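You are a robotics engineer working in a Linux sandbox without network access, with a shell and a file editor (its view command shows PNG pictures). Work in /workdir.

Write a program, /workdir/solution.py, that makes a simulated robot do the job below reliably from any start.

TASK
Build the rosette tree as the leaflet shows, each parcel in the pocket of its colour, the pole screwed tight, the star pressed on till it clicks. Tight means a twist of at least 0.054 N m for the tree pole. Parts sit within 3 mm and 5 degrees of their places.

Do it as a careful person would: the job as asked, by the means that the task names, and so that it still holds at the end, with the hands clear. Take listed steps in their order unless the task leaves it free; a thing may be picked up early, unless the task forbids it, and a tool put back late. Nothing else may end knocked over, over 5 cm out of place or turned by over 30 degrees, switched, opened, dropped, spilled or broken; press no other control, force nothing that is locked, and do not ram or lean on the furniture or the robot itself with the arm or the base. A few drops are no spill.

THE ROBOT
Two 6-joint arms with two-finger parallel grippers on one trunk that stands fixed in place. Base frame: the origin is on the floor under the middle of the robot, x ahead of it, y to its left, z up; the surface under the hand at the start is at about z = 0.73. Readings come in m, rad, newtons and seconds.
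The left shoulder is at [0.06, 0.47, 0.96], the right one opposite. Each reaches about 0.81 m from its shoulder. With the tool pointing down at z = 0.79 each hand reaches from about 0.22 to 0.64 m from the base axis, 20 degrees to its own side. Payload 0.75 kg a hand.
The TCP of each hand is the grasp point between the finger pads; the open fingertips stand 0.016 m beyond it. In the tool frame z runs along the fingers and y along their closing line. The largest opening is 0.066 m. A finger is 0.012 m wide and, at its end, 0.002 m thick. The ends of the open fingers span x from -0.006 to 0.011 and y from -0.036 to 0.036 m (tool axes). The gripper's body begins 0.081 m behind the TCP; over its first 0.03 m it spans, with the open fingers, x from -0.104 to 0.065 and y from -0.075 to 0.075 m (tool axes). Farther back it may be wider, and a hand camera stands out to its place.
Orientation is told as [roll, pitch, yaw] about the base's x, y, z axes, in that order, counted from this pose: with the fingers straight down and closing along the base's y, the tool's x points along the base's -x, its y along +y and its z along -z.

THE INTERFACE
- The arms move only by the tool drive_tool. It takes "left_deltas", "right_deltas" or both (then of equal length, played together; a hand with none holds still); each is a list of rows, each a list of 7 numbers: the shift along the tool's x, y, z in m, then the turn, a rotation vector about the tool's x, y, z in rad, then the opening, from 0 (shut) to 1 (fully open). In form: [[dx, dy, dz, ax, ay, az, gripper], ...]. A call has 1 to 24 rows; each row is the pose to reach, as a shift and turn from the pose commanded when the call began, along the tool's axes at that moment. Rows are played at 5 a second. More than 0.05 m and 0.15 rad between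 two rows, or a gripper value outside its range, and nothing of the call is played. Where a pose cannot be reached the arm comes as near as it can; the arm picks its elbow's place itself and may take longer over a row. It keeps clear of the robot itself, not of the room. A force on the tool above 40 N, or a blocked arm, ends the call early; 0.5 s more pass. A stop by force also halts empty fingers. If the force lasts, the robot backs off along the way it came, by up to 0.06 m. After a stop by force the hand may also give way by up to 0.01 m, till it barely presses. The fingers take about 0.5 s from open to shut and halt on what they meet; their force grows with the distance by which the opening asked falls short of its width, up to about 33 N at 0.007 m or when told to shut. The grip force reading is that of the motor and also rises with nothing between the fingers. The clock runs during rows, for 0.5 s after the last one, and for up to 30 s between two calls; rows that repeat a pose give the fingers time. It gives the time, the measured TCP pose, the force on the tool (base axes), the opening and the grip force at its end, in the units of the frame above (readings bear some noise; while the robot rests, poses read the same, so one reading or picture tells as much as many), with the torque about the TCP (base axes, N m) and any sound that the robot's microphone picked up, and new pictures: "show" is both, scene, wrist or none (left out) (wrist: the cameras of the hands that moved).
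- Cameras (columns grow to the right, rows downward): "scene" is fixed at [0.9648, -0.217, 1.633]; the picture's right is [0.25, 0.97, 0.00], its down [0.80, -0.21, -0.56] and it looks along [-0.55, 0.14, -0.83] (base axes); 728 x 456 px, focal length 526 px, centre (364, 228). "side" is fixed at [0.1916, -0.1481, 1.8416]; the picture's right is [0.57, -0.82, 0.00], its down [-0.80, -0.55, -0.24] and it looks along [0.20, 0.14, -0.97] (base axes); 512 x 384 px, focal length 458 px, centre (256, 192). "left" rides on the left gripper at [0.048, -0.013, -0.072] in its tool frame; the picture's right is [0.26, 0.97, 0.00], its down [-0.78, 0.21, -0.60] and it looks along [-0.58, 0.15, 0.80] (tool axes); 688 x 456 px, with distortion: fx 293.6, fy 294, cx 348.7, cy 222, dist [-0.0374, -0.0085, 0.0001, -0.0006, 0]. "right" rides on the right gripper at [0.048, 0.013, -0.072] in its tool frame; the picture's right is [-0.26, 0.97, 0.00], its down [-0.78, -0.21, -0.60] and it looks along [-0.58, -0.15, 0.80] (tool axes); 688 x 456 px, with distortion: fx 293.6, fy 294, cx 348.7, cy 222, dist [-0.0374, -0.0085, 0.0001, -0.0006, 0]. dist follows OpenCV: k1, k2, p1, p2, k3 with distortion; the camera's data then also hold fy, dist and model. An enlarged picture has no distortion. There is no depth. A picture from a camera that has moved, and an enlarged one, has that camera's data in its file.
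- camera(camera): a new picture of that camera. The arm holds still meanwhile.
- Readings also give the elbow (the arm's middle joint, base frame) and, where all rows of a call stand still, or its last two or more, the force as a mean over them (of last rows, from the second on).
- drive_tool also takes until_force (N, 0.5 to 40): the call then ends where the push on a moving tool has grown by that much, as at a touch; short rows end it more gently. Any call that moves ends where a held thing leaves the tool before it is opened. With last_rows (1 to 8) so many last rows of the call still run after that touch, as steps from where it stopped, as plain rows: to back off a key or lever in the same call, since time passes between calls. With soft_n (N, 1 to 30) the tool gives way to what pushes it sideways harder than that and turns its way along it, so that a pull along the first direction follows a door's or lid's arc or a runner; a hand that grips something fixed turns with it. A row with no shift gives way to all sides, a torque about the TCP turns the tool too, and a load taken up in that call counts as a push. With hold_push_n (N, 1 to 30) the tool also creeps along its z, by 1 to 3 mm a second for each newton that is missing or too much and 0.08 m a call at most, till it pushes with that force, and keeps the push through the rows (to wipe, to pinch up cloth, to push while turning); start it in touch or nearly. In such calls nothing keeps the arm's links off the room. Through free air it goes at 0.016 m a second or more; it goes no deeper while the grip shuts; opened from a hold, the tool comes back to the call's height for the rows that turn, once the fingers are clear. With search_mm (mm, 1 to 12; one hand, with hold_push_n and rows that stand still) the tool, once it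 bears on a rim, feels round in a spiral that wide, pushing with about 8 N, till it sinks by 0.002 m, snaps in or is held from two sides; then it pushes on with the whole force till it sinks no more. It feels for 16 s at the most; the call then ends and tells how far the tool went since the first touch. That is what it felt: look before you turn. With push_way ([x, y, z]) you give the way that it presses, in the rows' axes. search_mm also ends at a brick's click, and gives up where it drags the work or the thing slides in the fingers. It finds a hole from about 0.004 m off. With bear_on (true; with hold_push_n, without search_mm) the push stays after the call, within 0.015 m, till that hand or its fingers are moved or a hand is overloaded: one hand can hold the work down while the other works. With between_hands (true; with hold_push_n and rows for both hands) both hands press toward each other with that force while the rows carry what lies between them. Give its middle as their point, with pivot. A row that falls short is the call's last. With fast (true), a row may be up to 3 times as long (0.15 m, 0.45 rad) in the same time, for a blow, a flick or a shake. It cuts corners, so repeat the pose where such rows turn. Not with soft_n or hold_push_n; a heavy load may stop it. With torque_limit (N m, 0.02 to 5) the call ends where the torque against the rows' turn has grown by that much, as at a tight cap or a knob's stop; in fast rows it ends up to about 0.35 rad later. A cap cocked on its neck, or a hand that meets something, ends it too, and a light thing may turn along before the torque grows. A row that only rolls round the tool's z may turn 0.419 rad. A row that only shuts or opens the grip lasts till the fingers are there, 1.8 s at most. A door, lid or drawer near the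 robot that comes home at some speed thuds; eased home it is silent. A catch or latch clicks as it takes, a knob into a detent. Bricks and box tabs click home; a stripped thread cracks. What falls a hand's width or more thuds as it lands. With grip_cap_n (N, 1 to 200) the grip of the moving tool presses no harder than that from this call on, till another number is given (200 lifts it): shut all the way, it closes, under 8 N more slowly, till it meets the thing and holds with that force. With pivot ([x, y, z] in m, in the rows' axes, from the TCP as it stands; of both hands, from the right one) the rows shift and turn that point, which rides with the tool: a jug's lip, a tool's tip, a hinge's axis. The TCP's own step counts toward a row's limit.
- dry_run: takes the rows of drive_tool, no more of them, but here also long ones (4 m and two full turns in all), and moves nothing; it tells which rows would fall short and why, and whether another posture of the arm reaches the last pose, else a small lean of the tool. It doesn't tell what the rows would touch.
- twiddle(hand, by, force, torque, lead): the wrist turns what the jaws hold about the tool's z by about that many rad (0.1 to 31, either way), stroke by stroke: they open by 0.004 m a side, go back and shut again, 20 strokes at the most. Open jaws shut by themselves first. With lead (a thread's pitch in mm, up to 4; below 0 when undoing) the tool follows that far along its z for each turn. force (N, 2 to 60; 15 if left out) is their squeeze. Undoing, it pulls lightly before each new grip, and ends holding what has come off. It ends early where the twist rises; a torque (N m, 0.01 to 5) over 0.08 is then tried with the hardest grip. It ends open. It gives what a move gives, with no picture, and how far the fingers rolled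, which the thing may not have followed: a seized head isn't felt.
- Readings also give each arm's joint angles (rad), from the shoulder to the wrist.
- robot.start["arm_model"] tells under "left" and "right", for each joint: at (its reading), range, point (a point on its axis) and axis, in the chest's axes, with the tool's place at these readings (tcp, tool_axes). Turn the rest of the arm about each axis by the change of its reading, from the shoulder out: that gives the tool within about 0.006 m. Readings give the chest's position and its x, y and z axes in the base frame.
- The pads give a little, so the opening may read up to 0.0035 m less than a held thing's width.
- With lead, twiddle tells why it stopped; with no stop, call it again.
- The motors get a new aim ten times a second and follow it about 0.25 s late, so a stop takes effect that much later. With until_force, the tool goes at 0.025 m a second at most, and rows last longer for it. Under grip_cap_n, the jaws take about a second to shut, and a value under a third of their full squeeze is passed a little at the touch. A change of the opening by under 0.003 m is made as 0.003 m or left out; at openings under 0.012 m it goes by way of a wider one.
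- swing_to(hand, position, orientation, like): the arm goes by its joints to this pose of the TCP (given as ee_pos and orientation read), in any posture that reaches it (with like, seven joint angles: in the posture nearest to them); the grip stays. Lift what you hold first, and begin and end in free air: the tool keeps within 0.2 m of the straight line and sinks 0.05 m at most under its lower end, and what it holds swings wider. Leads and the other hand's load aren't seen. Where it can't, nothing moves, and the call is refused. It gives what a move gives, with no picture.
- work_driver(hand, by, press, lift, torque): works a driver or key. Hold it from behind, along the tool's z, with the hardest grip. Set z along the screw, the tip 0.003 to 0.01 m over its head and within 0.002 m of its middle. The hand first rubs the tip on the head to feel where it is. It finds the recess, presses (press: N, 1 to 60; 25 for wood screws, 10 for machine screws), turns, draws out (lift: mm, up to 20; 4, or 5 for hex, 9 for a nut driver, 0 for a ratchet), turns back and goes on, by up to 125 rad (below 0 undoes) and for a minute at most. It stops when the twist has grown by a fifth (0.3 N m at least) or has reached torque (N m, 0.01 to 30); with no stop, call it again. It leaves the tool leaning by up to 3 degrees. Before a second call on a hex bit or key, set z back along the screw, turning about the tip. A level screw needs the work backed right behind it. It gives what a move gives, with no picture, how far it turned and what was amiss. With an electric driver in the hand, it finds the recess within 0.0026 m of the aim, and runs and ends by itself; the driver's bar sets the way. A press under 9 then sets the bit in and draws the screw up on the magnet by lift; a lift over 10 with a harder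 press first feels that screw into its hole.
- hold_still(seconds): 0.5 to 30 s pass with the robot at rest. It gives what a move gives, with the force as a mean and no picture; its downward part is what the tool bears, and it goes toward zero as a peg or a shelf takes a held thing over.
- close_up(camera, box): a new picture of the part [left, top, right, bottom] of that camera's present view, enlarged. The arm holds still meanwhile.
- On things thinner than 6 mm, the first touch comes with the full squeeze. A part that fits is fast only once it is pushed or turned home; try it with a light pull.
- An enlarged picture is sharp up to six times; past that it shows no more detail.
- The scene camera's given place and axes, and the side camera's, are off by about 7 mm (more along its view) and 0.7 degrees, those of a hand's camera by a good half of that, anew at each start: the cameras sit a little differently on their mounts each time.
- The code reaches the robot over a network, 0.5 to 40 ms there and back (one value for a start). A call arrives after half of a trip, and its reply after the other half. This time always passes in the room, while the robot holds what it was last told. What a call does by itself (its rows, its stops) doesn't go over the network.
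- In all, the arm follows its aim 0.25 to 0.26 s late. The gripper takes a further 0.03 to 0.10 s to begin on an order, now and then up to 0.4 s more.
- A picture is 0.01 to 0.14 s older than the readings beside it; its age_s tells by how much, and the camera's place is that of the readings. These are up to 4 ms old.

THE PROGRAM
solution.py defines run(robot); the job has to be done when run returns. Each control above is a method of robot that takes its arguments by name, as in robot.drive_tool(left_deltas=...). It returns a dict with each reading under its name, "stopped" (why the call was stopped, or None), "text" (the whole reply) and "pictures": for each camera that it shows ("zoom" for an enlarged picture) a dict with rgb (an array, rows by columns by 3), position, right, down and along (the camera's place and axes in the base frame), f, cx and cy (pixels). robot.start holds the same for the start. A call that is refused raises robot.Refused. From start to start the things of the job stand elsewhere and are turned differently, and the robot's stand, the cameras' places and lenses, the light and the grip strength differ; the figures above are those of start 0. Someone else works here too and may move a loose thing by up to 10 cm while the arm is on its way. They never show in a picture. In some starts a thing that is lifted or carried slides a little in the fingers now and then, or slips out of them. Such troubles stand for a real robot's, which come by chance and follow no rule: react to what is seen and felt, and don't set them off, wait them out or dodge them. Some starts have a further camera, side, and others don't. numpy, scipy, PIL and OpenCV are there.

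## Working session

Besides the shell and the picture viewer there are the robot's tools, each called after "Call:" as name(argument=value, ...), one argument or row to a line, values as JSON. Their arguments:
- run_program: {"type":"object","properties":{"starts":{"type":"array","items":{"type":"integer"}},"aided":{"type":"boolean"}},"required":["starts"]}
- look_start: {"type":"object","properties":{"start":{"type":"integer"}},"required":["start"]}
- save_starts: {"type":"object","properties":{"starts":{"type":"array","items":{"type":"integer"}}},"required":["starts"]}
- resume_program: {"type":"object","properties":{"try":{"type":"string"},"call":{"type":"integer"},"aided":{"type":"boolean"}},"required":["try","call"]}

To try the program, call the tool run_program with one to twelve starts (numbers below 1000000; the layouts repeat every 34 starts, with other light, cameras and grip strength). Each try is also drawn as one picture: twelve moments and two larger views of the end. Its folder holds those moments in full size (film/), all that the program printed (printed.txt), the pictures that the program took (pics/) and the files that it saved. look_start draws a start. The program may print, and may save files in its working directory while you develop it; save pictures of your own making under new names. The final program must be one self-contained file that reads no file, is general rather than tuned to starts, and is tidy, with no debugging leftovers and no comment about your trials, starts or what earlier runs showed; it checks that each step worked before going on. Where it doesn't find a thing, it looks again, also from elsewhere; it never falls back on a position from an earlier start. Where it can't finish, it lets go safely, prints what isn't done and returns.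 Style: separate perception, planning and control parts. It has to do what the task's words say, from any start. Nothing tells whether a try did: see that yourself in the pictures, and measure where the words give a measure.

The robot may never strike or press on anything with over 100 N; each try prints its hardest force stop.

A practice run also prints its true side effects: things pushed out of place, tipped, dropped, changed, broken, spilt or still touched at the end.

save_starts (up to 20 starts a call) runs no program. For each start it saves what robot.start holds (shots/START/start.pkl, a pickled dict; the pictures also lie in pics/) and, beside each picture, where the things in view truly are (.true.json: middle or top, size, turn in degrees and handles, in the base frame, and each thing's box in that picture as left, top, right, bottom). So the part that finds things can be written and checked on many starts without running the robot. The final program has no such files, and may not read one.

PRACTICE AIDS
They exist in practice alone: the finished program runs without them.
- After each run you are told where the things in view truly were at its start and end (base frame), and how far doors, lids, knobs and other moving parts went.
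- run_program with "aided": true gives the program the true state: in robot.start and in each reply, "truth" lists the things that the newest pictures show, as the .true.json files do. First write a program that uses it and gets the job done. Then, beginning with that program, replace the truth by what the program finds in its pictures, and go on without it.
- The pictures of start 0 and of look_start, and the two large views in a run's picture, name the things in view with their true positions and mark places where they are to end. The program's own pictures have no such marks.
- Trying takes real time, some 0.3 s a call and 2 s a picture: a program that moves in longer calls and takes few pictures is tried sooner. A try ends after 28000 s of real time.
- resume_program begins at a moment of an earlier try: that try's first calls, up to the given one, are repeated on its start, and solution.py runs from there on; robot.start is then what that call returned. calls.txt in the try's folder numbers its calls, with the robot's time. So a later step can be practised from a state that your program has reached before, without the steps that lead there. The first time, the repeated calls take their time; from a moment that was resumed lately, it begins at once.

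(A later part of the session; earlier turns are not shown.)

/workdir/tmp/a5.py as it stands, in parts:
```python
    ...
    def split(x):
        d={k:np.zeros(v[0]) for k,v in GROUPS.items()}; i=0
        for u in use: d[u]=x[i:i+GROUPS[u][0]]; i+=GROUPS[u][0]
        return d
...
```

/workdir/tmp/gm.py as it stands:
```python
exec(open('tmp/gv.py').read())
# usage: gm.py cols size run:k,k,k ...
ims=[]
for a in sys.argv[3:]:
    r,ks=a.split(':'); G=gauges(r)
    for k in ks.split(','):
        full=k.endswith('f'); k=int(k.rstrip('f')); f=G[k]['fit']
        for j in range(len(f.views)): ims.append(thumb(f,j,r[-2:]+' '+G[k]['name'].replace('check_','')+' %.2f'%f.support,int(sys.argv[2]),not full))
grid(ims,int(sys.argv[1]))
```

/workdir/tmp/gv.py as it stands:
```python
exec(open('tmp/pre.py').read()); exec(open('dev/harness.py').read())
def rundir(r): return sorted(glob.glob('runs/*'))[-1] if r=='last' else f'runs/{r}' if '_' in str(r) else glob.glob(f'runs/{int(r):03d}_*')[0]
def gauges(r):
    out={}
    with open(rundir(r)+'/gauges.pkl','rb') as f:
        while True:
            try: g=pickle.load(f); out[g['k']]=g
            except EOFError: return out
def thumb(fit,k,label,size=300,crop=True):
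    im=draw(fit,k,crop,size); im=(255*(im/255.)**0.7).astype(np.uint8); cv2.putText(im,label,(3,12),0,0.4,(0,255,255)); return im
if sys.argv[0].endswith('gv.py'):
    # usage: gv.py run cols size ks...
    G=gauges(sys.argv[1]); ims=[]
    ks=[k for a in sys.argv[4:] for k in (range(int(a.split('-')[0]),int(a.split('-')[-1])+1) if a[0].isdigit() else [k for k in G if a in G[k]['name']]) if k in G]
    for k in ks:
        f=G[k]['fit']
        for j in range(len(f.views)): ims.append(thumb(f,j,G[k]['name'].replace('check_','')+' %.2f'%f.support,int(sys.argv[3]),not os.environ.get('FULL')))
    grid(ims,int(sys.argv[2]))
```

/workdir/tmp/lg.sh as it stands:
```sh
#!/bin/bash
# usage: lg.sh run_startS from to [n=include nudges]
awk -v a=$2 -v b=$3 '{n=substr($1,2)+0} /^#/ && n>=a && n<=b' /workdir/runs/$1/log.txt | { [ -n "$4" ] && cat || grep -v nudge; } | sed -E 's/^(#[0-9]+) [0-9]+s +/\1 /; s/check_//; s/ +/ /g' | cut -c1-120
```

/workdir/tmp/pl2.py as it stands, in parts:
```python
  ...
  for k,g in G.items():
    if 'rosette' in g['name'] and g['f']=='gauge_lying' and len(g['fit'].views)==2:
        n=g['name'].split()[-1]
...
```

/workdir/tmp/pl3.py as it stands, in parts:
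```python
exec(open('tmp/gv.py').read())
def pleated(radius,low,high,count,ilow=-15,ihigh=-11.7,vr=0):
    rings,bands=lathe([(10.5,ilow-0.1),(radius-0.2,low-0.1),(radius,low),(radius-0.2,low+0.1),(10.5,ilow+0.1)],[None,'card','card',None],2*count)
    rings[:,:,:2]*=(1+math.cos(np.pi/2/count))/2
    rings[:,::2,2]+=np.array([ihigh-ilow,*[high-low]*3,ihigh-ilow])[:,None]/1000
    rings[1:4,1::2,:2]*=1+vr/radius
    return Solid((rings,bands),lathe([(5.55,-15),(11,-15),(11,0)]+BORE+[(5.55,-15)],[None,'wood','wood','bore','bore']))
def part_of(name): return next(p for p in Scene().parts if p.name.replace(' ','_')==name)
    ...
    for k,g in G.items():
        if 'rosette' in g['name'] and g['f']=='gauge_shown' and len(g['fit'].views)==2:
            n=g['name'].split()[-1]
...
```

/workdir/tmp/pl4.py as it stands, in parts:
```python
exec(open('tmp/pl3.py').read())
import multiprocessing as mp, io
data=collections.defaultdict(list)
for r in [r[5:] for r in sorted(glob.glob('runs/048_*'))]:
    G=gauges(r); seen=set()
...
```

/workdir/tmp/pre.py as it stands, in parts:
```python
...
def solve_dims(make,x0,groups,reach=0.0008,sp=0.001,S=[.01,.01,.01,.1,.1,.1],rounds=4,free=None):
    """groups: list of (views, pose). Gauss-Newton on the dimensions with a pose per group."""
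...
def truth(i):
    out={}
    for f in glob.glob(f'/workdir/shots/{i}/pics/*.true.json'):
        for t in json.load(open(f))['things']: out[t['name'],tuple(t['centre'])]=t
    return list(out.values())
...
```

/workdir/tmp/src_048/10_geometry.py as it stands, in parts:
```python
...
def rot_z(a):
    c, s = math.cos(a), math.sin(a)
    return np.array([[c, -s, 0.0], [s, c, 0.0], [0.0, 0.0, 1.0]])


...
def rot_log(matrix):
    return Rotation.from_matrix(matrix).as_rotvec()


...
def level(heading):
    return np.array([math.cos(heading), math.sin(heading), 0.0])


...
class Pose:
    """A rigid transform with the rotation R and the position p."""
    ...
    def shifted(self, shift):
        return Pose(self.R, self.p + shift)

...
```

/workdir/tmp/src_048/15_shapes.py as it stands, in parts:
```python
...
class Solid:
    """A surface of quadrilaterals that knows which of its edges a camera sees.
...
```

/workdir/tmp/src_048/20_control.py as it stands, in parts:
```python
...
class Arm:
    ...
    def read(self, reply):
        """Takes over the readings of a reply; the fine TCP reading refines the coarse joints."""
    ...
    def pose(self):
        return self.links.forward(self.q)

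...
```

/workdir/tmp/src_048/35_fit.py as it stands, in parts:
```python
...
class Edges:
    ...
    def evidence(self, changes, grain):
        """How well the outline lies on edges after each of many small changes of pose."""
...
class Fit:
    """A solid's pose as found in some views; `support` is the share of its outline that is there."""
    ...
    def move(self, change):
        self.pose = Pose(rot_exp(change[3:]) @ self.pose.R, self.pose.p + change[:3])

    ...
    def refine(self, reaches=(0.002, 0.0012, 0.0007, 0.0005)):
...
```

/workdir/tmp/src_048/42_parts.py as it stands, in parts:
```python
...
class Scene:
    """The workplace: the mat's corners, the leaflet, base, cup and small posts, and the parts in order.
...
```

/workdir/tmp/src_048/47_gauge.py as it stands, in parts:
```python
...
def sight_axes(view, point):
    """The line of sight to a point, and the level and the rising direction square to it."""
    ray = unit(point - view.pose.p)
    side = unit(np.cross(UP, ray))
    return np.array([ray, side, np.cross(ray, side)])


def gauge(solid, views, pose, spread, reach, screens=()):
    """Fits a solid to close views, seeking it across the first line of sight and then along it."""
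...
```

```bash
cd /workdir && cat > tmp/t.py <<'EOF'
exec(open('tmp/pre.py').read())
S=collections.defaultdict(set)
for d in sorted(glob.glob('shots/*')):
    for t in truth(d.split('/')[1]):
        if 'rosette' in t['name']: S[t['name']].add(tuple(t.get('size')))
for k,v in S.items(): print(k,v)
print(sorted(int(d.split('/')[1]) for d in glob.glob('shots/*')))
EOF
python3 tmp/t.py
cat > tmp/pl5.py <<'EOF'
exec(open('tmp/pl3.py').read())
import multiprocessing as mp
def search(self, radius, grain, axes, turns):
    steps = np.arange(-int(radius / grain), int(radius / grain) + 1) * grain
    shifts = np.array([s for s in itertools.product(steps, steps) if math.hypot(*s) <= radius]) @ axes
    changes, edges = np.array([[*s,*t] for s in shifts for t in turns]), self.edges()
    scores = sum(e.evidence(changes, grain) for e in edges)
    self.move(changes[scores.argmax()]); self.guess=self.pose
    return self
def job(r):
    G=gauges(r); seen=set(); out=[]
    for k,g in G.items():
        if 'rosette' in g['name'] and g['f']=='gauge_shown' and len(g['fit'].views)==2:
            n=g['name'].split()[-1]
            if n in seen: continue
            seen.add(n); part=part_of(n); R,foot=part.measures; hand,width,screens=g['a']; f=g['fit']; rank=round((68-R)/7.2)
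            if rank>3: continue
            N0=round(28-rank*10/6); foot=24.6-0.7*rank; res={}
            for N in (N0-1,N0,N0+1):
                s=pleated(R,-foot,5.4-foot,N); res[N]=[]
                for v in f.views:
                    turns=[a*f.pose.R[:,2] for a in np.arange(-4,4)*np.pi/4/N]
                    x=search(Fit(s,[v],f.pose,[.004]*3+[.03,.03,.1],screens=hand),0.003,0.001,sight_axes(v,f.pose.p)[1:],turns).refine((0.003,0.002,0.0012,0.0007,0.0005,0.0005))
                    res[N].append('%.2f/%+.0f'%(x.support,(x.pose.p-f.pose.p)@sight_axes(v,f.pose.p)[0]*1e3))
            out.append(f'{r[9:]} {k} {n[:5]} '+'  '.join(f'{N}: '+' '.join(v) for N,v in res.items()))
    return '\n'.join(out)
with mp.Pool(2) as p:
    for l in p.imap(job,sys.argv[1:]): print(l)
EOF
time OMP_NUM_THREADS=1 python3 tmp/pl5.py 048_start{12,52,14,6,11,13} | sort -k3,3
```

```text
giant green rosette {(0.136, 0.129, 0.024)}
huge cream rosette {(0.122, 0.116, 0.024)}
large green rosette {(0.107, 0.102, 0.023)}
medium cream rosette {(0.093, 0.088, 0.022)}
small green rosette {(0.078, 0.075, 0.021)}
little cream rosette {(0.064, 0.061, 0.021)}
[0, 1, 2, 3, 4, 5, 6, 7, 8, 9, 10, 11, 12, 13, 14, 15, 16, 17, 18, 19]
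11 70 giant 27: 0.59/+6 0.76/+2  28: 0.58/+2 0.77/-1  29: 0.54/-2 0.59/-5
12 74 giant 27: 0.71/+4 0.76/+2  28: 0.70/+0 0.68/-0  29: 0.66/-3 0.60/-2
13 80 giant 27: 0.37/+0 0.60/+2  28: 0.41/+1 0.79/+1  29: 0.58/+2 0.55/-1
14 76 giant 27: 0.41/+1 0.69/+3  28: 0.47/+5 0.77/+0  29: 0.46/+2 0.66/-2
52 86 giant 27: 0.38/+6 0.56/+2  28: 0.51/+8 0.64/-0  29: 0.51/+1 0.60/-4
6 78 giant 27: 0.29/+0 0.65/+4  28: 0.64/+15 0.80/+0  29: 0.58/+8 0.70/-3
11 90 huge_ 25: 0.38/+2 0.54/+7  26: 0.39/+2 0.78/+3  27: 0.56/+4 0.78/-1
12 109 huge_ 25: 0.37/+4 0.56/+7  26: 0.50/+6 0.76/+3  27: 0.49/+3 0.80/-1
13 102 huge_ 25: 0.28/+5 0.38/+3  26: 0.31/+7 0.43/+2  27: 0.44/+5 0.76/+2
14 112 huge_ 25: 0.32/+1 0.49/+3  26: 0.59/+7 0.76/+0  27: 0.52/+2 0.72/-3
52 111 huge_ 25: 0.41/+4 0.27/-2  26: 0.47/+3 0.38/-2  27: 0.58/+3 0.46/-1
6 97 huge_ 25: 0.25/+2 0.47/+4  26: 0.24/+2 0.68/+5  27: 0.24/+3 0.76/+1
11 112 large 24: 0.84/+6 0.81/+1  25: 0.61/+1 0.59/-3  26: 0.49/-4 0.37/-3
12 128 large 24: 0.34/+5 0.70/+3  25: 0.45/+5 0.72/-1  26: 0.41/+1 0.50/-5
13 122 large 24: 0.45/+12 0.62/+3  25: 0.46/+8 0.68/+1  26: 0.42/+4 0.49/-3
14 135 large 24: 0.53/+5 0.77/-0  25: 0.47/+2 0.73/-4  26: 0.43/-1 0.38/-3
52 147 large 24: 0.77/+6 0.53/+6  25: 0.63/+2 0.58/+4  26: 0.52/-2 0.45/+2
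6 116 large 24: 0.46/+8 0.71/+3  25: 0.54/+10 0.68/-1  26: 0.47/+3 0.52/-6
11 132 mediu 22: 0.31/+2 0.49/+4  23: 0.37/+1 0.70/-2  24: 0.51/+2 0.64/-4
12 148 mediu 22: 0.31/-0 0.70/+5  23: 0.46/+6 0.91/-0  24: 0.49/+1 0.54/-4
13 141 mediu 22: 0.24/+7 0.52/+6  23: 0.30/+7 0.83/+4  24: 0.39/+5 0.71/-1
14 154 mediu 22: 0.19/+1 0.45/+2  23: 0.23/+1 0.65/+2  24: 0.25/+0 0.65/-1
52 186 mediu 22: 0.26/+5 0.57/+5  23: 0.36/+3 0.71/+0  24: 0.51/+5 0.59/-4
6 135 mediu 22: 0.43/+6 0.57/+5  23: 0.60/+10 0.85/+1  24: 0.65/+2 0.63/-3
real	0m6.411s
user	0m10.709s
sys	0m0.478s
```

```bash
cd /workdir && cat > tmp/pl6.py <<'EOF'
exec(open('tmp/pl5.py').read().split('def job')[0])
def squashed(s,phase,q,qx=1): return Solid(*[((rings@rot_z(phase).T)*[qx,q,1],b) for rings,b in s.lofts])
def job(r):
    G=gauges(r); seen=set(); out=[]
    for k,g in G.items():
        if 'rosette' in g['name'] and g['f']=='gauge_shown' and len(g['fit'].views)==2:
            n=g['name'].split()[-1]
            if n in seen: continue
            seen.add(n); part=part_of(n); R,foot=part.measures; hand,width,screens=g['a']; f=g['fit']; rank=round((68-R)/7.2)
            if rank>3: continue
            N0=round(28-rank*10/6); foot=24.6-0.7*rank; res={}; q=min(1,(width+0.0011)/0.022)
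            for N in (N0-1,N0,N0+1):
                s0=pleated(R,-foot,5.4-foot,N); s=squashed(s0,0,q); res[N]=[]
                for v in f.views:
                    turns=[a*f.pose.R[:,2] for a in np.arange(-4,4)*np.pi/4/N]
                    x=search(Fit(s,[v],f.pose,[.004]*3+[.03,.03,.1],screens=hand),0.003,0.001,sight_axes(v,f.pose.p)[1:],turns).refine((0.003,0.002,0.0012))
                    ph=rot_log(f.pose.R.T@x.pose.R)[2]
                    x=Fit(squashed(s0,ph,q),[v],x.pose@Pose(rot_z(-ph)),[.004]*3+[.03,.03,.1],screens=hand).refine()
                    res[N].append('%.2f/%+.0f'%(x.support,(x.pose.p-f.pose.p)@sight_axes(v,f.pose.p)[0]*1e3))
            out.append(f'{r[9:]} {k} {n[:5]} q{q:.3f} '+'  '.join(f'{N}: '+' '.join(v) for N,v in res.items()))
    return '\n'.join(out)
if sys.argv[0].endswith('pl6.py'):
  with mp.Pool(2) as p:
    for l in p.imap(job,sys.argv[1:]): print(l)
EOF
time OMP_NUM_THREADS=1 python3 tmp/pl6.py 048_start{12,52,14,6,11,13} | sort -k3,3
```

```text
11 70 giant q0.927 27: 0.87/-3 0.89/-2  28: 0.68/-6 0.50/-2  29: 0.44/-4 0.36/-3
12 74 giant q0.995 27: 0.69/+4 0.74/+2  28: 0.66/-0 0.72/-2  29: 0.67/-4 0.57/-3
13 80 giant q0.923 27: 0.68/+1 0.87/+0  28: 0.67/-1 0.60/-1  29: 0.56/-3 0.51/-4
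14 76 giant q0.968 27: 0.66/+6 0.80/+1  28: 0.56/+3 0.73/-1  29: 0.43/-0 0.59/-2
52 86 giant q0.918 27: 0.66/+1 0.76/-2  28: 0.59/-7 0.62/-5  29: 0.50/-12 0.47/-8
6 78 giant q0.927 27: 0.83/+9 0.88/-0  28: 0.65/+1 0.71/-4  29: 0.59/-7 0.63/-8
11 90 huge_ q0.909 25: 0.72/+4 0.76/+3  26: 0.89/+0 0.90/-1  27: 0.63/-3 0.57/-3
12 109 huge_ q0.936 25: 0.72/+6 0.67/+4  26: 0.90/+2 0.92/-0  27: 0.58/-2 0.68/-4
13 102 huge_ q0.923 25: 0.56/+10 0.63/+7  26: 0.81/+3 0.86/+2  27: 0.48/-3 0.70/-2
14 112 huge_ q0.918 25: 0.65/+2 0.75/+0  26: 0.81/-2 0.84/-3  27: 0.60/-6 0.46/-5
52 111 huge_ q0.936 25: 0.64/+6 0.52/+6  26: 0.87/+2 0.77/+4  27: 0.66/-1 0.54/-1
6 97 huge_ q0.914 25: 0.40/+8 0.56/+3  26: 0.80/+8 0.88/+1  27: 0.60/-0 0.65/-3
11 112 large q0.927 24: 0.78/-5 0.88/-3  25: 0.35/-5 0.52/-3  26: 0.26/-4 0.31/-6
12 128 large q0.950 24: 0.79/+9 0.81/+1  25: 0.54/+3 0.67/-3  26: 0.40/-2 0.43/-6
13 122 large q0.923 24: 0.82/+2 0.86/+2  25: 0.53/-2 0.65/-2  26: 0.44/-8 0.45/-3
14 135 large q0.918 24: 0.71/-3 0.89/-3  25: 0.35/-1 0.43/-1  26: 0.30/-1 0.31/-4
52 147 large q0.950 24: 0.85/+3 0.75/+5  25: 0.63/-1 0.58/-0  26: 0.43/-2 0.46/-0
6 116 large q0.968 24: 0.78/+14 0.80/+2  25: 0.56/+5 0.64/-3  26: 0.45/-2 0.44/-6
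11 132 mediu q0.945 22: 0.56/+7 0.56/+3  23: 0.80/+3 0.81/-3  24: 0.57/-1 0.55/-5
12 148 mediu q0.964 22: 0.43/+7 0.66/+3  23: 0.66/+1 0.88/-2  24: 0.51/-7 0.54/-6
13 141 mediu q0.945 22: 0.47/+16 0.62/+8  23: 0.71/+14 0.94/+2  24: 0.48/+4 0.64/-3
14 154 mediu q0.932 22: 0.55/+6 0.48/+4  23: 0.69/+4 0.76/-1  24: 0.49/+1 0.57/-3
52 186 mediu q0.950 22: 0.46/+5 0.56/+3  23: 0.63/+4 0.80/-2  24: 0.62/-5 0.57/-6
6 135 mediu q1.000 22: 0.49/+9 0.68/+7  23: 0.77/+15 0.85/+1  24: 0.65/+4 0.63/-4
real	0m6.727s
user	0m11.732s
sys	0m0.634s
```

```bash
cd /workdir && cat > tmp/pl7.py <<'EOF'
exec(open('tmp/pl6.py').read().split('def job')[0])
def job(r):
    G=gauges(r); seen=set(); out=[]
    for k,g in G.items():
        if 'rosette' in g['name'] and g['f']=='gauge_shown' and len(g['fit'].views)==2:
            n=g['name'].split()[-1]
            if n in seen: continue
            seen.add(n); part=part_of(n); R,foot=part.measures; hand,width,screens=g['a']; f=g['fit']; rank=round((68-R)/7.2)
            N=27-3*rank//2; foot=24.6-0.7*rank; q=0.93; s0=pleated(R,-foot,5.4-foot,N); s=squashed(s0,0,q); groups=[]; phs=[]
            for v in f.views:
                turns=[a*f.pose.R[:,2] for a in np.arange(-4,4)*np.pi/4/N]
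                x=search(Fit(s,[v],f.pose,[.004]*3+[.03,.03,.1],screens=hand),0.003,0.001,sight_axes(v,f.pose.p)[1:],turns).refine((0.003,0.002,0.0012))
                v=copy.copy(v); v.screens=[*v.screens,*hand]; phs.append(rot_log(f.pose.R.T@x.pose.R)[2]); groups.append(([v],x.pose))
            ph=phs[-1]; groups=[(vs,p@Pose(rot_z(-h))) for (vs,p),h in zip(groups,phs)]
            import io
            with contextlib.redirect_stdout(io.StringIO()):
                x,poses=solve_dims(lambda qy,qx,lo,amp:squashed(pleated(R,lo,lo+amp,N),ph,qy/50,qx/50),[46.5,50,-foot,5.4],groups,rounds=6,S=[.004]*3+[.03,.03,.1])
            s=squashed(pleated(R,x[2],x[2]+x[3],N),ph,x[0]/50,x[1]/50)
            sup=[Fit(s,vs,p,[.002]*3+[.03,.03,.1]).refine().support for (vs,_),p in zip(groups,poses)]
            out.append(f'{r[9:]:>2} {rank} w {width*1e3:.1f} qy {x[0]/50:.3f} qx {x[1]/50:.3f} low {x[2]:.1f} amp {x[3]:.1f} sup {sup[0]:.2f} {sup[1]:.2f} depth '+' '.join('%+.0f'%((p.p-f.pose.p)@sight_axes(vs[0],f.pose.p)[0]*1e3) for (vs,_),p in zip(groups,poses)))
    return '\n'.join(out)
with mp.Pool(2) as p:
    for l in p.imap(job,sys.argv[1:]): print(l)
EOF
time OMP_NUM_THREADS=1 python3 tmp/pl7.py 048_start{12,52,14,6,11,13} | sort -k2,2
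```

```text
Traceback (most recent call last):
  File "/workdir/tmp/pl7.py", line 1, in <module>
    exec(open('tmp/pl6.py').read().split('def job')[0])
    ~~~~^^^^^^^^^^^^^^^^^^^^^^^^^^^^^^^^^^^^^^^^^^^^^^^
  File "<string>", line 1
    exec(open('tmp/pl5.py').read().split('
                                         ^
SyntaxError: unterminated string literal (detected at line 1)

real	0m0.047s
user	0m0.019s
sys	0m0.016s
```

```bash
cd /workdir && python3 - <<'EOF'
s=open('tmp/pl7.py').read().split('\n',1)[1]
h="exec(open('tmp/pl5.py').read().split('def job')[0])\ndef squashed(s,phase,q,qx=1): return Solid(*[((rings@rot_z(phase).T)*[qx,q,1],b) for rings,b in s.lofts])\n"
open('tmp/pl7.py','w').write(h+s)
EOF
time OMP_NUM_THREADS=1 python3 tmp/pl7.py 048_start{12,52,14,6,11,13} | sort -k2,2
```

```text
 6 0 w 19.3 qy 0.915 qx 1.019 low -24.6 amp 5.6 sup 0.89 0.90 depth +8 +2
11 0 w 19.3 qy 0.933 qx 0.996 low -24.6 amp 5.5 sup 0.87 0.89 depth -3 -3
12 0 w 20.8 qy 0.940 qx 0.991 low -24.6 amp 5.4 sup 0.90 0.83 depth -3 -3
13 0 w 19.2 qy 0.913 qx 1.014 low -24.6 amp 5.5 sup 0.46 0.88 depth -2 +2
14 0 w 20.2 qy 0.925 qx 1.006 low -24.4 amp 5.5 sup 0.84 0.86 depth -0 -0
52 0 w 19.1 qy 0.913 qx 1.019 low -24.9 amp 5.6 sup 0.71 0.79 depth +2 +1
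 6 1 w 19.0 qy 0.910 qx 1.023 low -24.3 amp 5.6 sup 0.84 0.89 depth +9 +4
11 1 w 18.9 qy 0.928 qx 1.002 low -23.9 amp 5.5 sup 0.95 0.91 depth +3 -0
12 1 w 19.5 qy 0.921 qx 1.010 low -23.5 amp 5.5 sup 0.93 0.95 depth -0 +1
13 1 w 19.2 qy 0.917 qx 1.020 low -23.8 amp 5.5 sup 0.80 0.90 depth +2 +5
14 1 w 19.1 qy 0.937 qx 0.995 low -23.7 amp 5.5 sup 0.87 0.88 depth +0 -3
52 1 w 19.5 qy 0.913 qx 1.013 low -24.0 amp 5.6 sup 0.94 0.82 depth +2 +3
 6 2 w 20.2 qy 0.928 qx 1.003 low -23.2 amp 5.5 sup 0.80 0.86 depth +3 +1
11 2 w 19.3 qy 0.947 qx 0.989 low -22.6 amp 5.4 sup 0.89 0.88 depth -3 -4
12 2 w 19.8 qy 0.917 qx 1.016 low -23.0 amp 5.5 sup 0.82 0.93 depth +2 +2
13 2 w 19.2 qy 0.915 qx 1.014 low -22.9 amp 5.5 sup 0.84 0.91 depth +1 +4
14 2 w 19.1 qy 0.935 qx 0.998 low -22.8 amp 5.5 sup 0.78 0.89 depth -1 -3
52 2 w 19.8 qy 0.917 qx 1.010 low -23.1 amp 5.5 sup 0.95 0.86 depth +2 +3
 6 3 w 21.0 qy 0.942 qx 0.986 low -22.3 amp 5.4 sup 0.89 0.89 depth -1 -3
11 3 w 19.7 qy 0.926 qx 1.002 low -22.8 amp 5.5 sup 0.77 0.79 depth -0 -3
12 3 w 20.1 qy 0.944 qx 0.986 low -21.8 amp 5.4 sup 0.71 0.91 depth -7 -5
13 3 w 19.7 qy 0.919 qx 1.015 low -22.4 amp 5.6 sup 0.72 0.91 depth +6 +4
14 3 w 19.4 qy 0.915 qx 1.016 low -22.1 amp 5.6 sup 0.72 0.77 depth +1 +1
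52 3 w 19.8 qy 0.925 qx 1.005 low -22.8 amp 5.5 sup 0.71 0.81 depth -1 -2
 6 4 w 19.6 qy 0.932 qx 1.006 low -21.3 amp 5.4 sup 0.75 0.84 depth -1 -0
11 4 w 19.9 qy 0.928 qx 1.005 low -21.2 amp 5.5 sup 0.94 0.89 depth +0 +0
12 4 w 19.2 qy 0.938 qx 0.996 low -21.2 amp 5.4 sup 0.78 0.90 depth -4 -3
13 4 w 18.7 qy 0.931 qx 1.004 low -21.4 amp 5.5 sup 0.84 0.85 depth +2 -1
14 4 w 20.2 qy 0.962 qx 0.982 low -21.1 amp 5.4 sup 0.81 0.81 depth -3 -6
52 4 w 19.5 qy 0.924 qx 1.007 low -21.4 amp 5.5 sup 0.92 0.85 depth +1 +5
 6 5 w 21.0 qy 0.948 qx 0.983 low -20.3 amp 5.4 sup 0.84 0.79 depth -2 -4
11 5 w 19.9 qy 0.927 qx 1.008 low -20.6 amp 5.5 sup 0.87 0.71 depth +0 +1
12 5 w 18.3 qy 0.918 qx 1.009 low -21.2 amp 5.5 sup 0.75 0.81 depth +1 +0
13 5 w 18.7 qy 0.904 qx 1.022 low -20.9 amp 5.6 sup 0.79 0.90 depth +2 +4
14 5 w 18.0 qy 0.909 qx 1.021 low -20.9 amp 5.6 sup 0.88 0.76 depth +3 +3
52 5 w 19.8 qy 0.923 qx 1.004 low -21.4 amp 5.5 sup 0.83 0.71 depth -1 -1
 6 6 w 18.2 qy 0.926 qx 1.005 low -20.5 amp 5.6 sup 0.83 0.77 depth +12 +4
11 6 w 17.6 qy 0.891 qx 1.033 low -20.3 amp 5.6 sup 0.85 0.79 depth +7 +7
12 6 w 20.1 qy 0.949 qx 0.982 low -20.7 amp 5.3 sup 0.32 0.79 depth -2 -7
13 6 w 20.9 qy 0.945 qx 0.989 low -20.2 amp 5.4 sup 0.75 0.86 depth -1 -2
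14 6 w 20.2 qy 0.941 qx 1.001 low -19.9 amp 5.5 sup 0.68 0.83 depth +1 -1
52 6 w 18.5 qy 0.925 qx 1.008 low -19.8 amp 5.5 sup 0.91 0.81 depth +1 +2
real	0m12.236s
user	0m23.015s
sys	0m0.528s
```

```bash
cd /workdir && tmp/lg.sh 048_start1 830 1460 | grep -E "lying|ERRAND|TROUBLE" ; tmp/lg.sh 048_start52 855 870; python3 tmp/gm.py 2 600 048_start1:92f,93f 048_start52:105f,106f
```

```text
#836 g90 lying red_bead n1 sup 0.63 d [-0.1 0.6 0.4] [0.1 -0.3 -0.2]
#836 ERRAND huge cream rosette right lean 0.92 cost 0.2 at [499.8 -453.4 745.8] 
#843 g91 lying huge_cream_rosette n1 sup 0.35 d [0.4 -0.8 -0.2] [-0.3 -0.4 -7.0]
#843 TROUBLE the huge cream rosette is not where it was seen
#943 ERRAND huge cream rosette right lean 0.92 cost 0.1 at [498.7 -454.6 745.9] 
#948 g92 lying huge_cream_rosette n1 sup 0.36 d [1.7 -0.1 -0.5] [0.1 -0.2 -4.8]
#948 TROUBLE the huge cream rosette is not where it was seen
#1033 ERRAND huge cream rosette right lean 0.92 cost 0.2 at [499.3 -454.2 746.4] 
#1038 g93 lying huge_cream_rosette n1 sup 0.37 d [1.8 -0.5 -0.9] [0.5 -0.1 4.3]
#1038 TROUBLE the huge cream rosette is not where it was seen
#1118 ERRAND huge cream rosette right lean 0.92 cost 0.2 at [500.1 -454.5 745.6] 
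#1123 g94 lying huge_cream_rosette n1 sup 0.38 d [1.0 -0.0 -0.3] [0.5 -0.1 3.6]
#1123 TROUBLE the huge cream rosette is not where it was seen
#1223 ERRAND huge cream rosette right lean 0.92 cost 0.1 at [500.0 -454.9 745.8] 
#1228 g95 lying huge_cream_rosette n1 sup 0.37 d [1.5 -0.6 -1.1] [0.5 0.1 5.4]
#1228 TROUBLE the huge cream rosette is not where it was seen
#1328 ERRAND huge cream rosette right lean 0.92 cost 0.2 at [499.2 -454.6 746.9] 
#1333 g96 lying huge_cream_rosette n1 sup 0.38 d [1.8 0.2 -1.4] [0.3 0.1 1.6]
#1333 TROUBLE the huge cream rosette is not where it was seen
#1427 ERRAND huge cream rosette right lean 0.92 cost 0.1 at [500.2 -455.0 745.1] 
#1432 g97 lying huge_cream_rosette n1 sup 0.41 d [0.4 0.3 0.1] [0.1 -0.1 -6.4]
#1437 g98 lying huge_cream_rosette n2 sup 0.51 d [-0.1 0.0 0.7] [0.6 0.1 6.7]
#855 g103 gauge_from_aside red_bead n1 sup 0.85 d [0.6 -0.8 0.0] [2.9 8.7 -0.1]
#855 ENTRY depth 9.8 off 1.6 tilt 9 slip [-0.0 -0.0 -0.2]
#861 g104 lying red_bead n1 sup 0.73 d [1.2 0.2 0.8] [-0.0 -0.6 -0.5]
#861 ERRAND huge cream rosette right lean 1.05 cost 1.9 at [631.5 -304.8 744.1] 
#867 g105 lying huge_cream_rosette n1 sup 0.37 d [-0.9 -0.9 -0.3] [-8.1 0.7 -4.5]
#867 TROUBLE the huge cream rosette is not where it was seen
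#867 RECOVER
```

View /workdir/tmp/a.png

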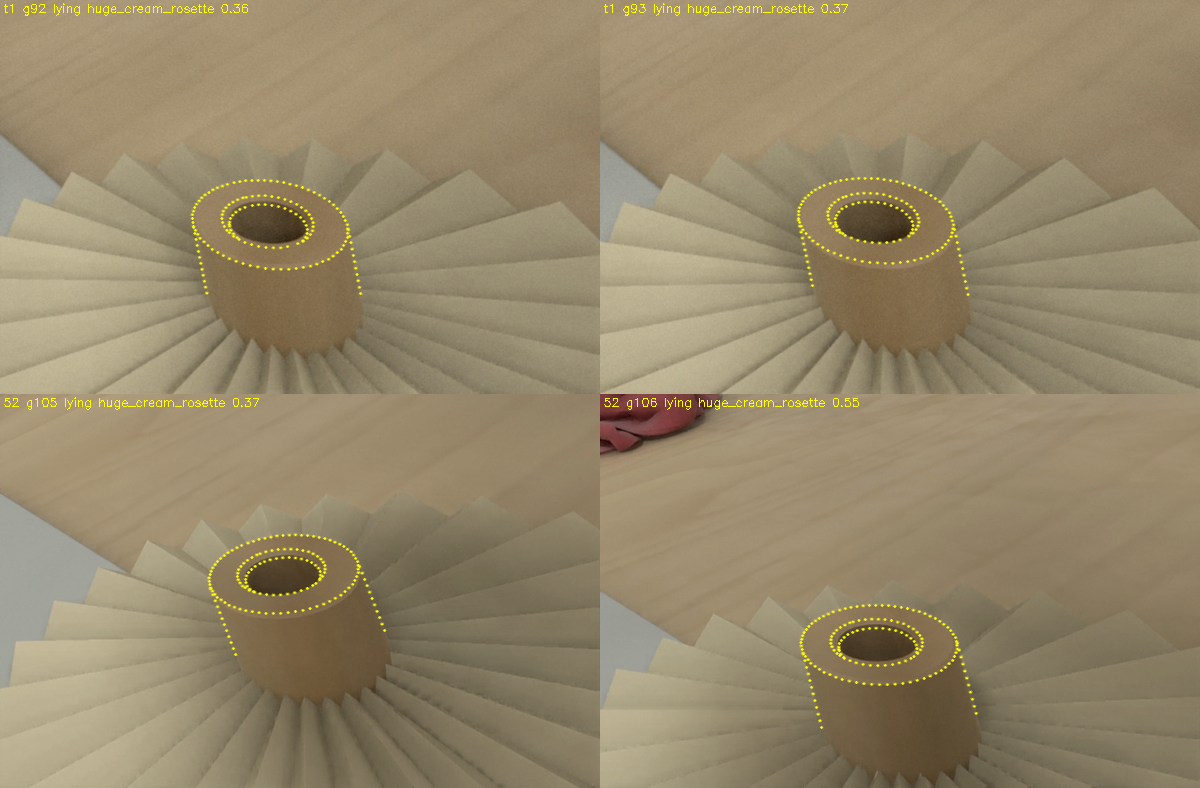

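```bash
cd /workdir && cat > tmp/t2.py <<'EOF'
exec(open('tmp/gv.py').read())
import multiprocessing as mp
def part_of(name): return next(p for p in Scene().parts if p.name.replace(' ','_')==name)
def job(r):
    out=[]; rng=np.random.default_rng(1)
    for k,g in gauges(r).items():
        if g['f']=='gauge_lying':
            n=g['name'].split()[-1]; f=g['fit']; key=n.split('_',1)[-1] if 'rosette' in n else n; false=None
            if 'rosette' in n and len(f.views)==1 and rng.random()<0.5:
                d=level(rng.random()*6.28)*0.026
                false=max(gauge(f.solid,f.views,f.pose.shifted(d*s),[.006,.006,.003,.06,.06,.3],0.01).support for s in (1,-1))
            out.append((key,len(f.views),f.support,false))
    return out
with mp.Pool(2) as p: R=sum(p.map(job,[r[5:] for r in sorted(glob.glob('runs/048_*'))]),[])
for key in sorted({r[0] for r in R}):
    for n in (1,2):
        s=sorted(r[2] for r in R if r[:2]==(key,n)); print(key,n,len(s),np.round(s[:10],2),'median %.2f'%np.median(s) if s else '')
    s=sorted(r[3] for r in R if r[0]==key and r[3] is not None)
    if s: print('   false',len(s),np.round(s[-10:],2),'median %.2f'%np.median(s))
EOF
time OMP_NUM_THREADS=1 python3 tmp/t2.py
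```

```text
blue_parcel 1 43 [0.82 0.85 0.88 0.9  0.9  0.91 0.91 0.92 0.92 0.92] median 0.96
blue_parcel 2 22 [0.56 0.7  0.71 0.73 0.81 0.85 0.85 0.86 0.86 0.89] median 0.89
brown_trunk 1 20 [0.75 0.76 0.77 0.78 0.79 0.8  0.8  0.81 0.84 0.85] median 0.85
brown_trunk 2 10 [0.64 0.66 0.68 0.7  0.71 0.74 0.79 0.8  0.82 0.95] median 0.73
cream_rosette 1 65 [0.35 0.36 0.37 0.37 0.37 0.38 0.38 0.41 0.46 0.51] median 0.63
cream_rosette 2 29 [0.5  0.51 0.51 0.54 0.54 0.55 0.56 0.56 0.57 0.57] median 0.59
   false 49 [0.33 0.33 0.4  0.43 0.45 0.47 0.47 0.47 0.53 0.62] median 0.14
gold_star 1 20 [0.75 0.75 0.75 0.75 0.76 0.79 0.79 0.82 0.83 0.83] median 0.84
gold_star 2 10 [0.59 0.73 0.75 0.76 0.78 0.78 0.78 0.79 0.79 0.8 ] median 0.78
green_rosette 1 77 [0.47 0.47 0.51 0.58 0.59 0.6  0.62 0.62 0.62 0.62] median 0.66
green_rosette 2 39 [0.41 0.48 0.48 0.52 0.55 0.57 0.58 0.58 0.58 0.59] median 0.63
   false 39 [0.3  0.31 0.31 0.33 0.33 0.33 0.36 0.37 0.38 0.52] median 0.19
red_bead 1 124 [0.63 0.66 0.67 0.7  0.7  0.71 0.71 0.71 0.72 0.72] median 0.83
red_bead 2 62 [0.73 0.75 0.75 0.75 0.75 0.75 0.76 0.76 0.78 0.79] median 0.86
red_parcel 1 43 [0.85 0.9  0.9  0.92 0.92 0.92 0.93 0.94 0.95 0.96] median 0.98
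red_parcel 2 23 [0.69 0.74 0.76 0.88 0.89 0.9  0.9  0.9  0.92 0.92] median 0.93
wooden_pole 1 10 [0.95 0.95 0.96 0.97 0.97 0.97 0.98 0.98 0.98 0.98] median 0.97
wooden_pole 2 10 [0.93 0.93 0.94 0.97 0.97 0.97 0.97 0.97 0.97 0.98] median 0.97
real	0m11.740s
user	0m18.505s
sys	0m0.814s
```

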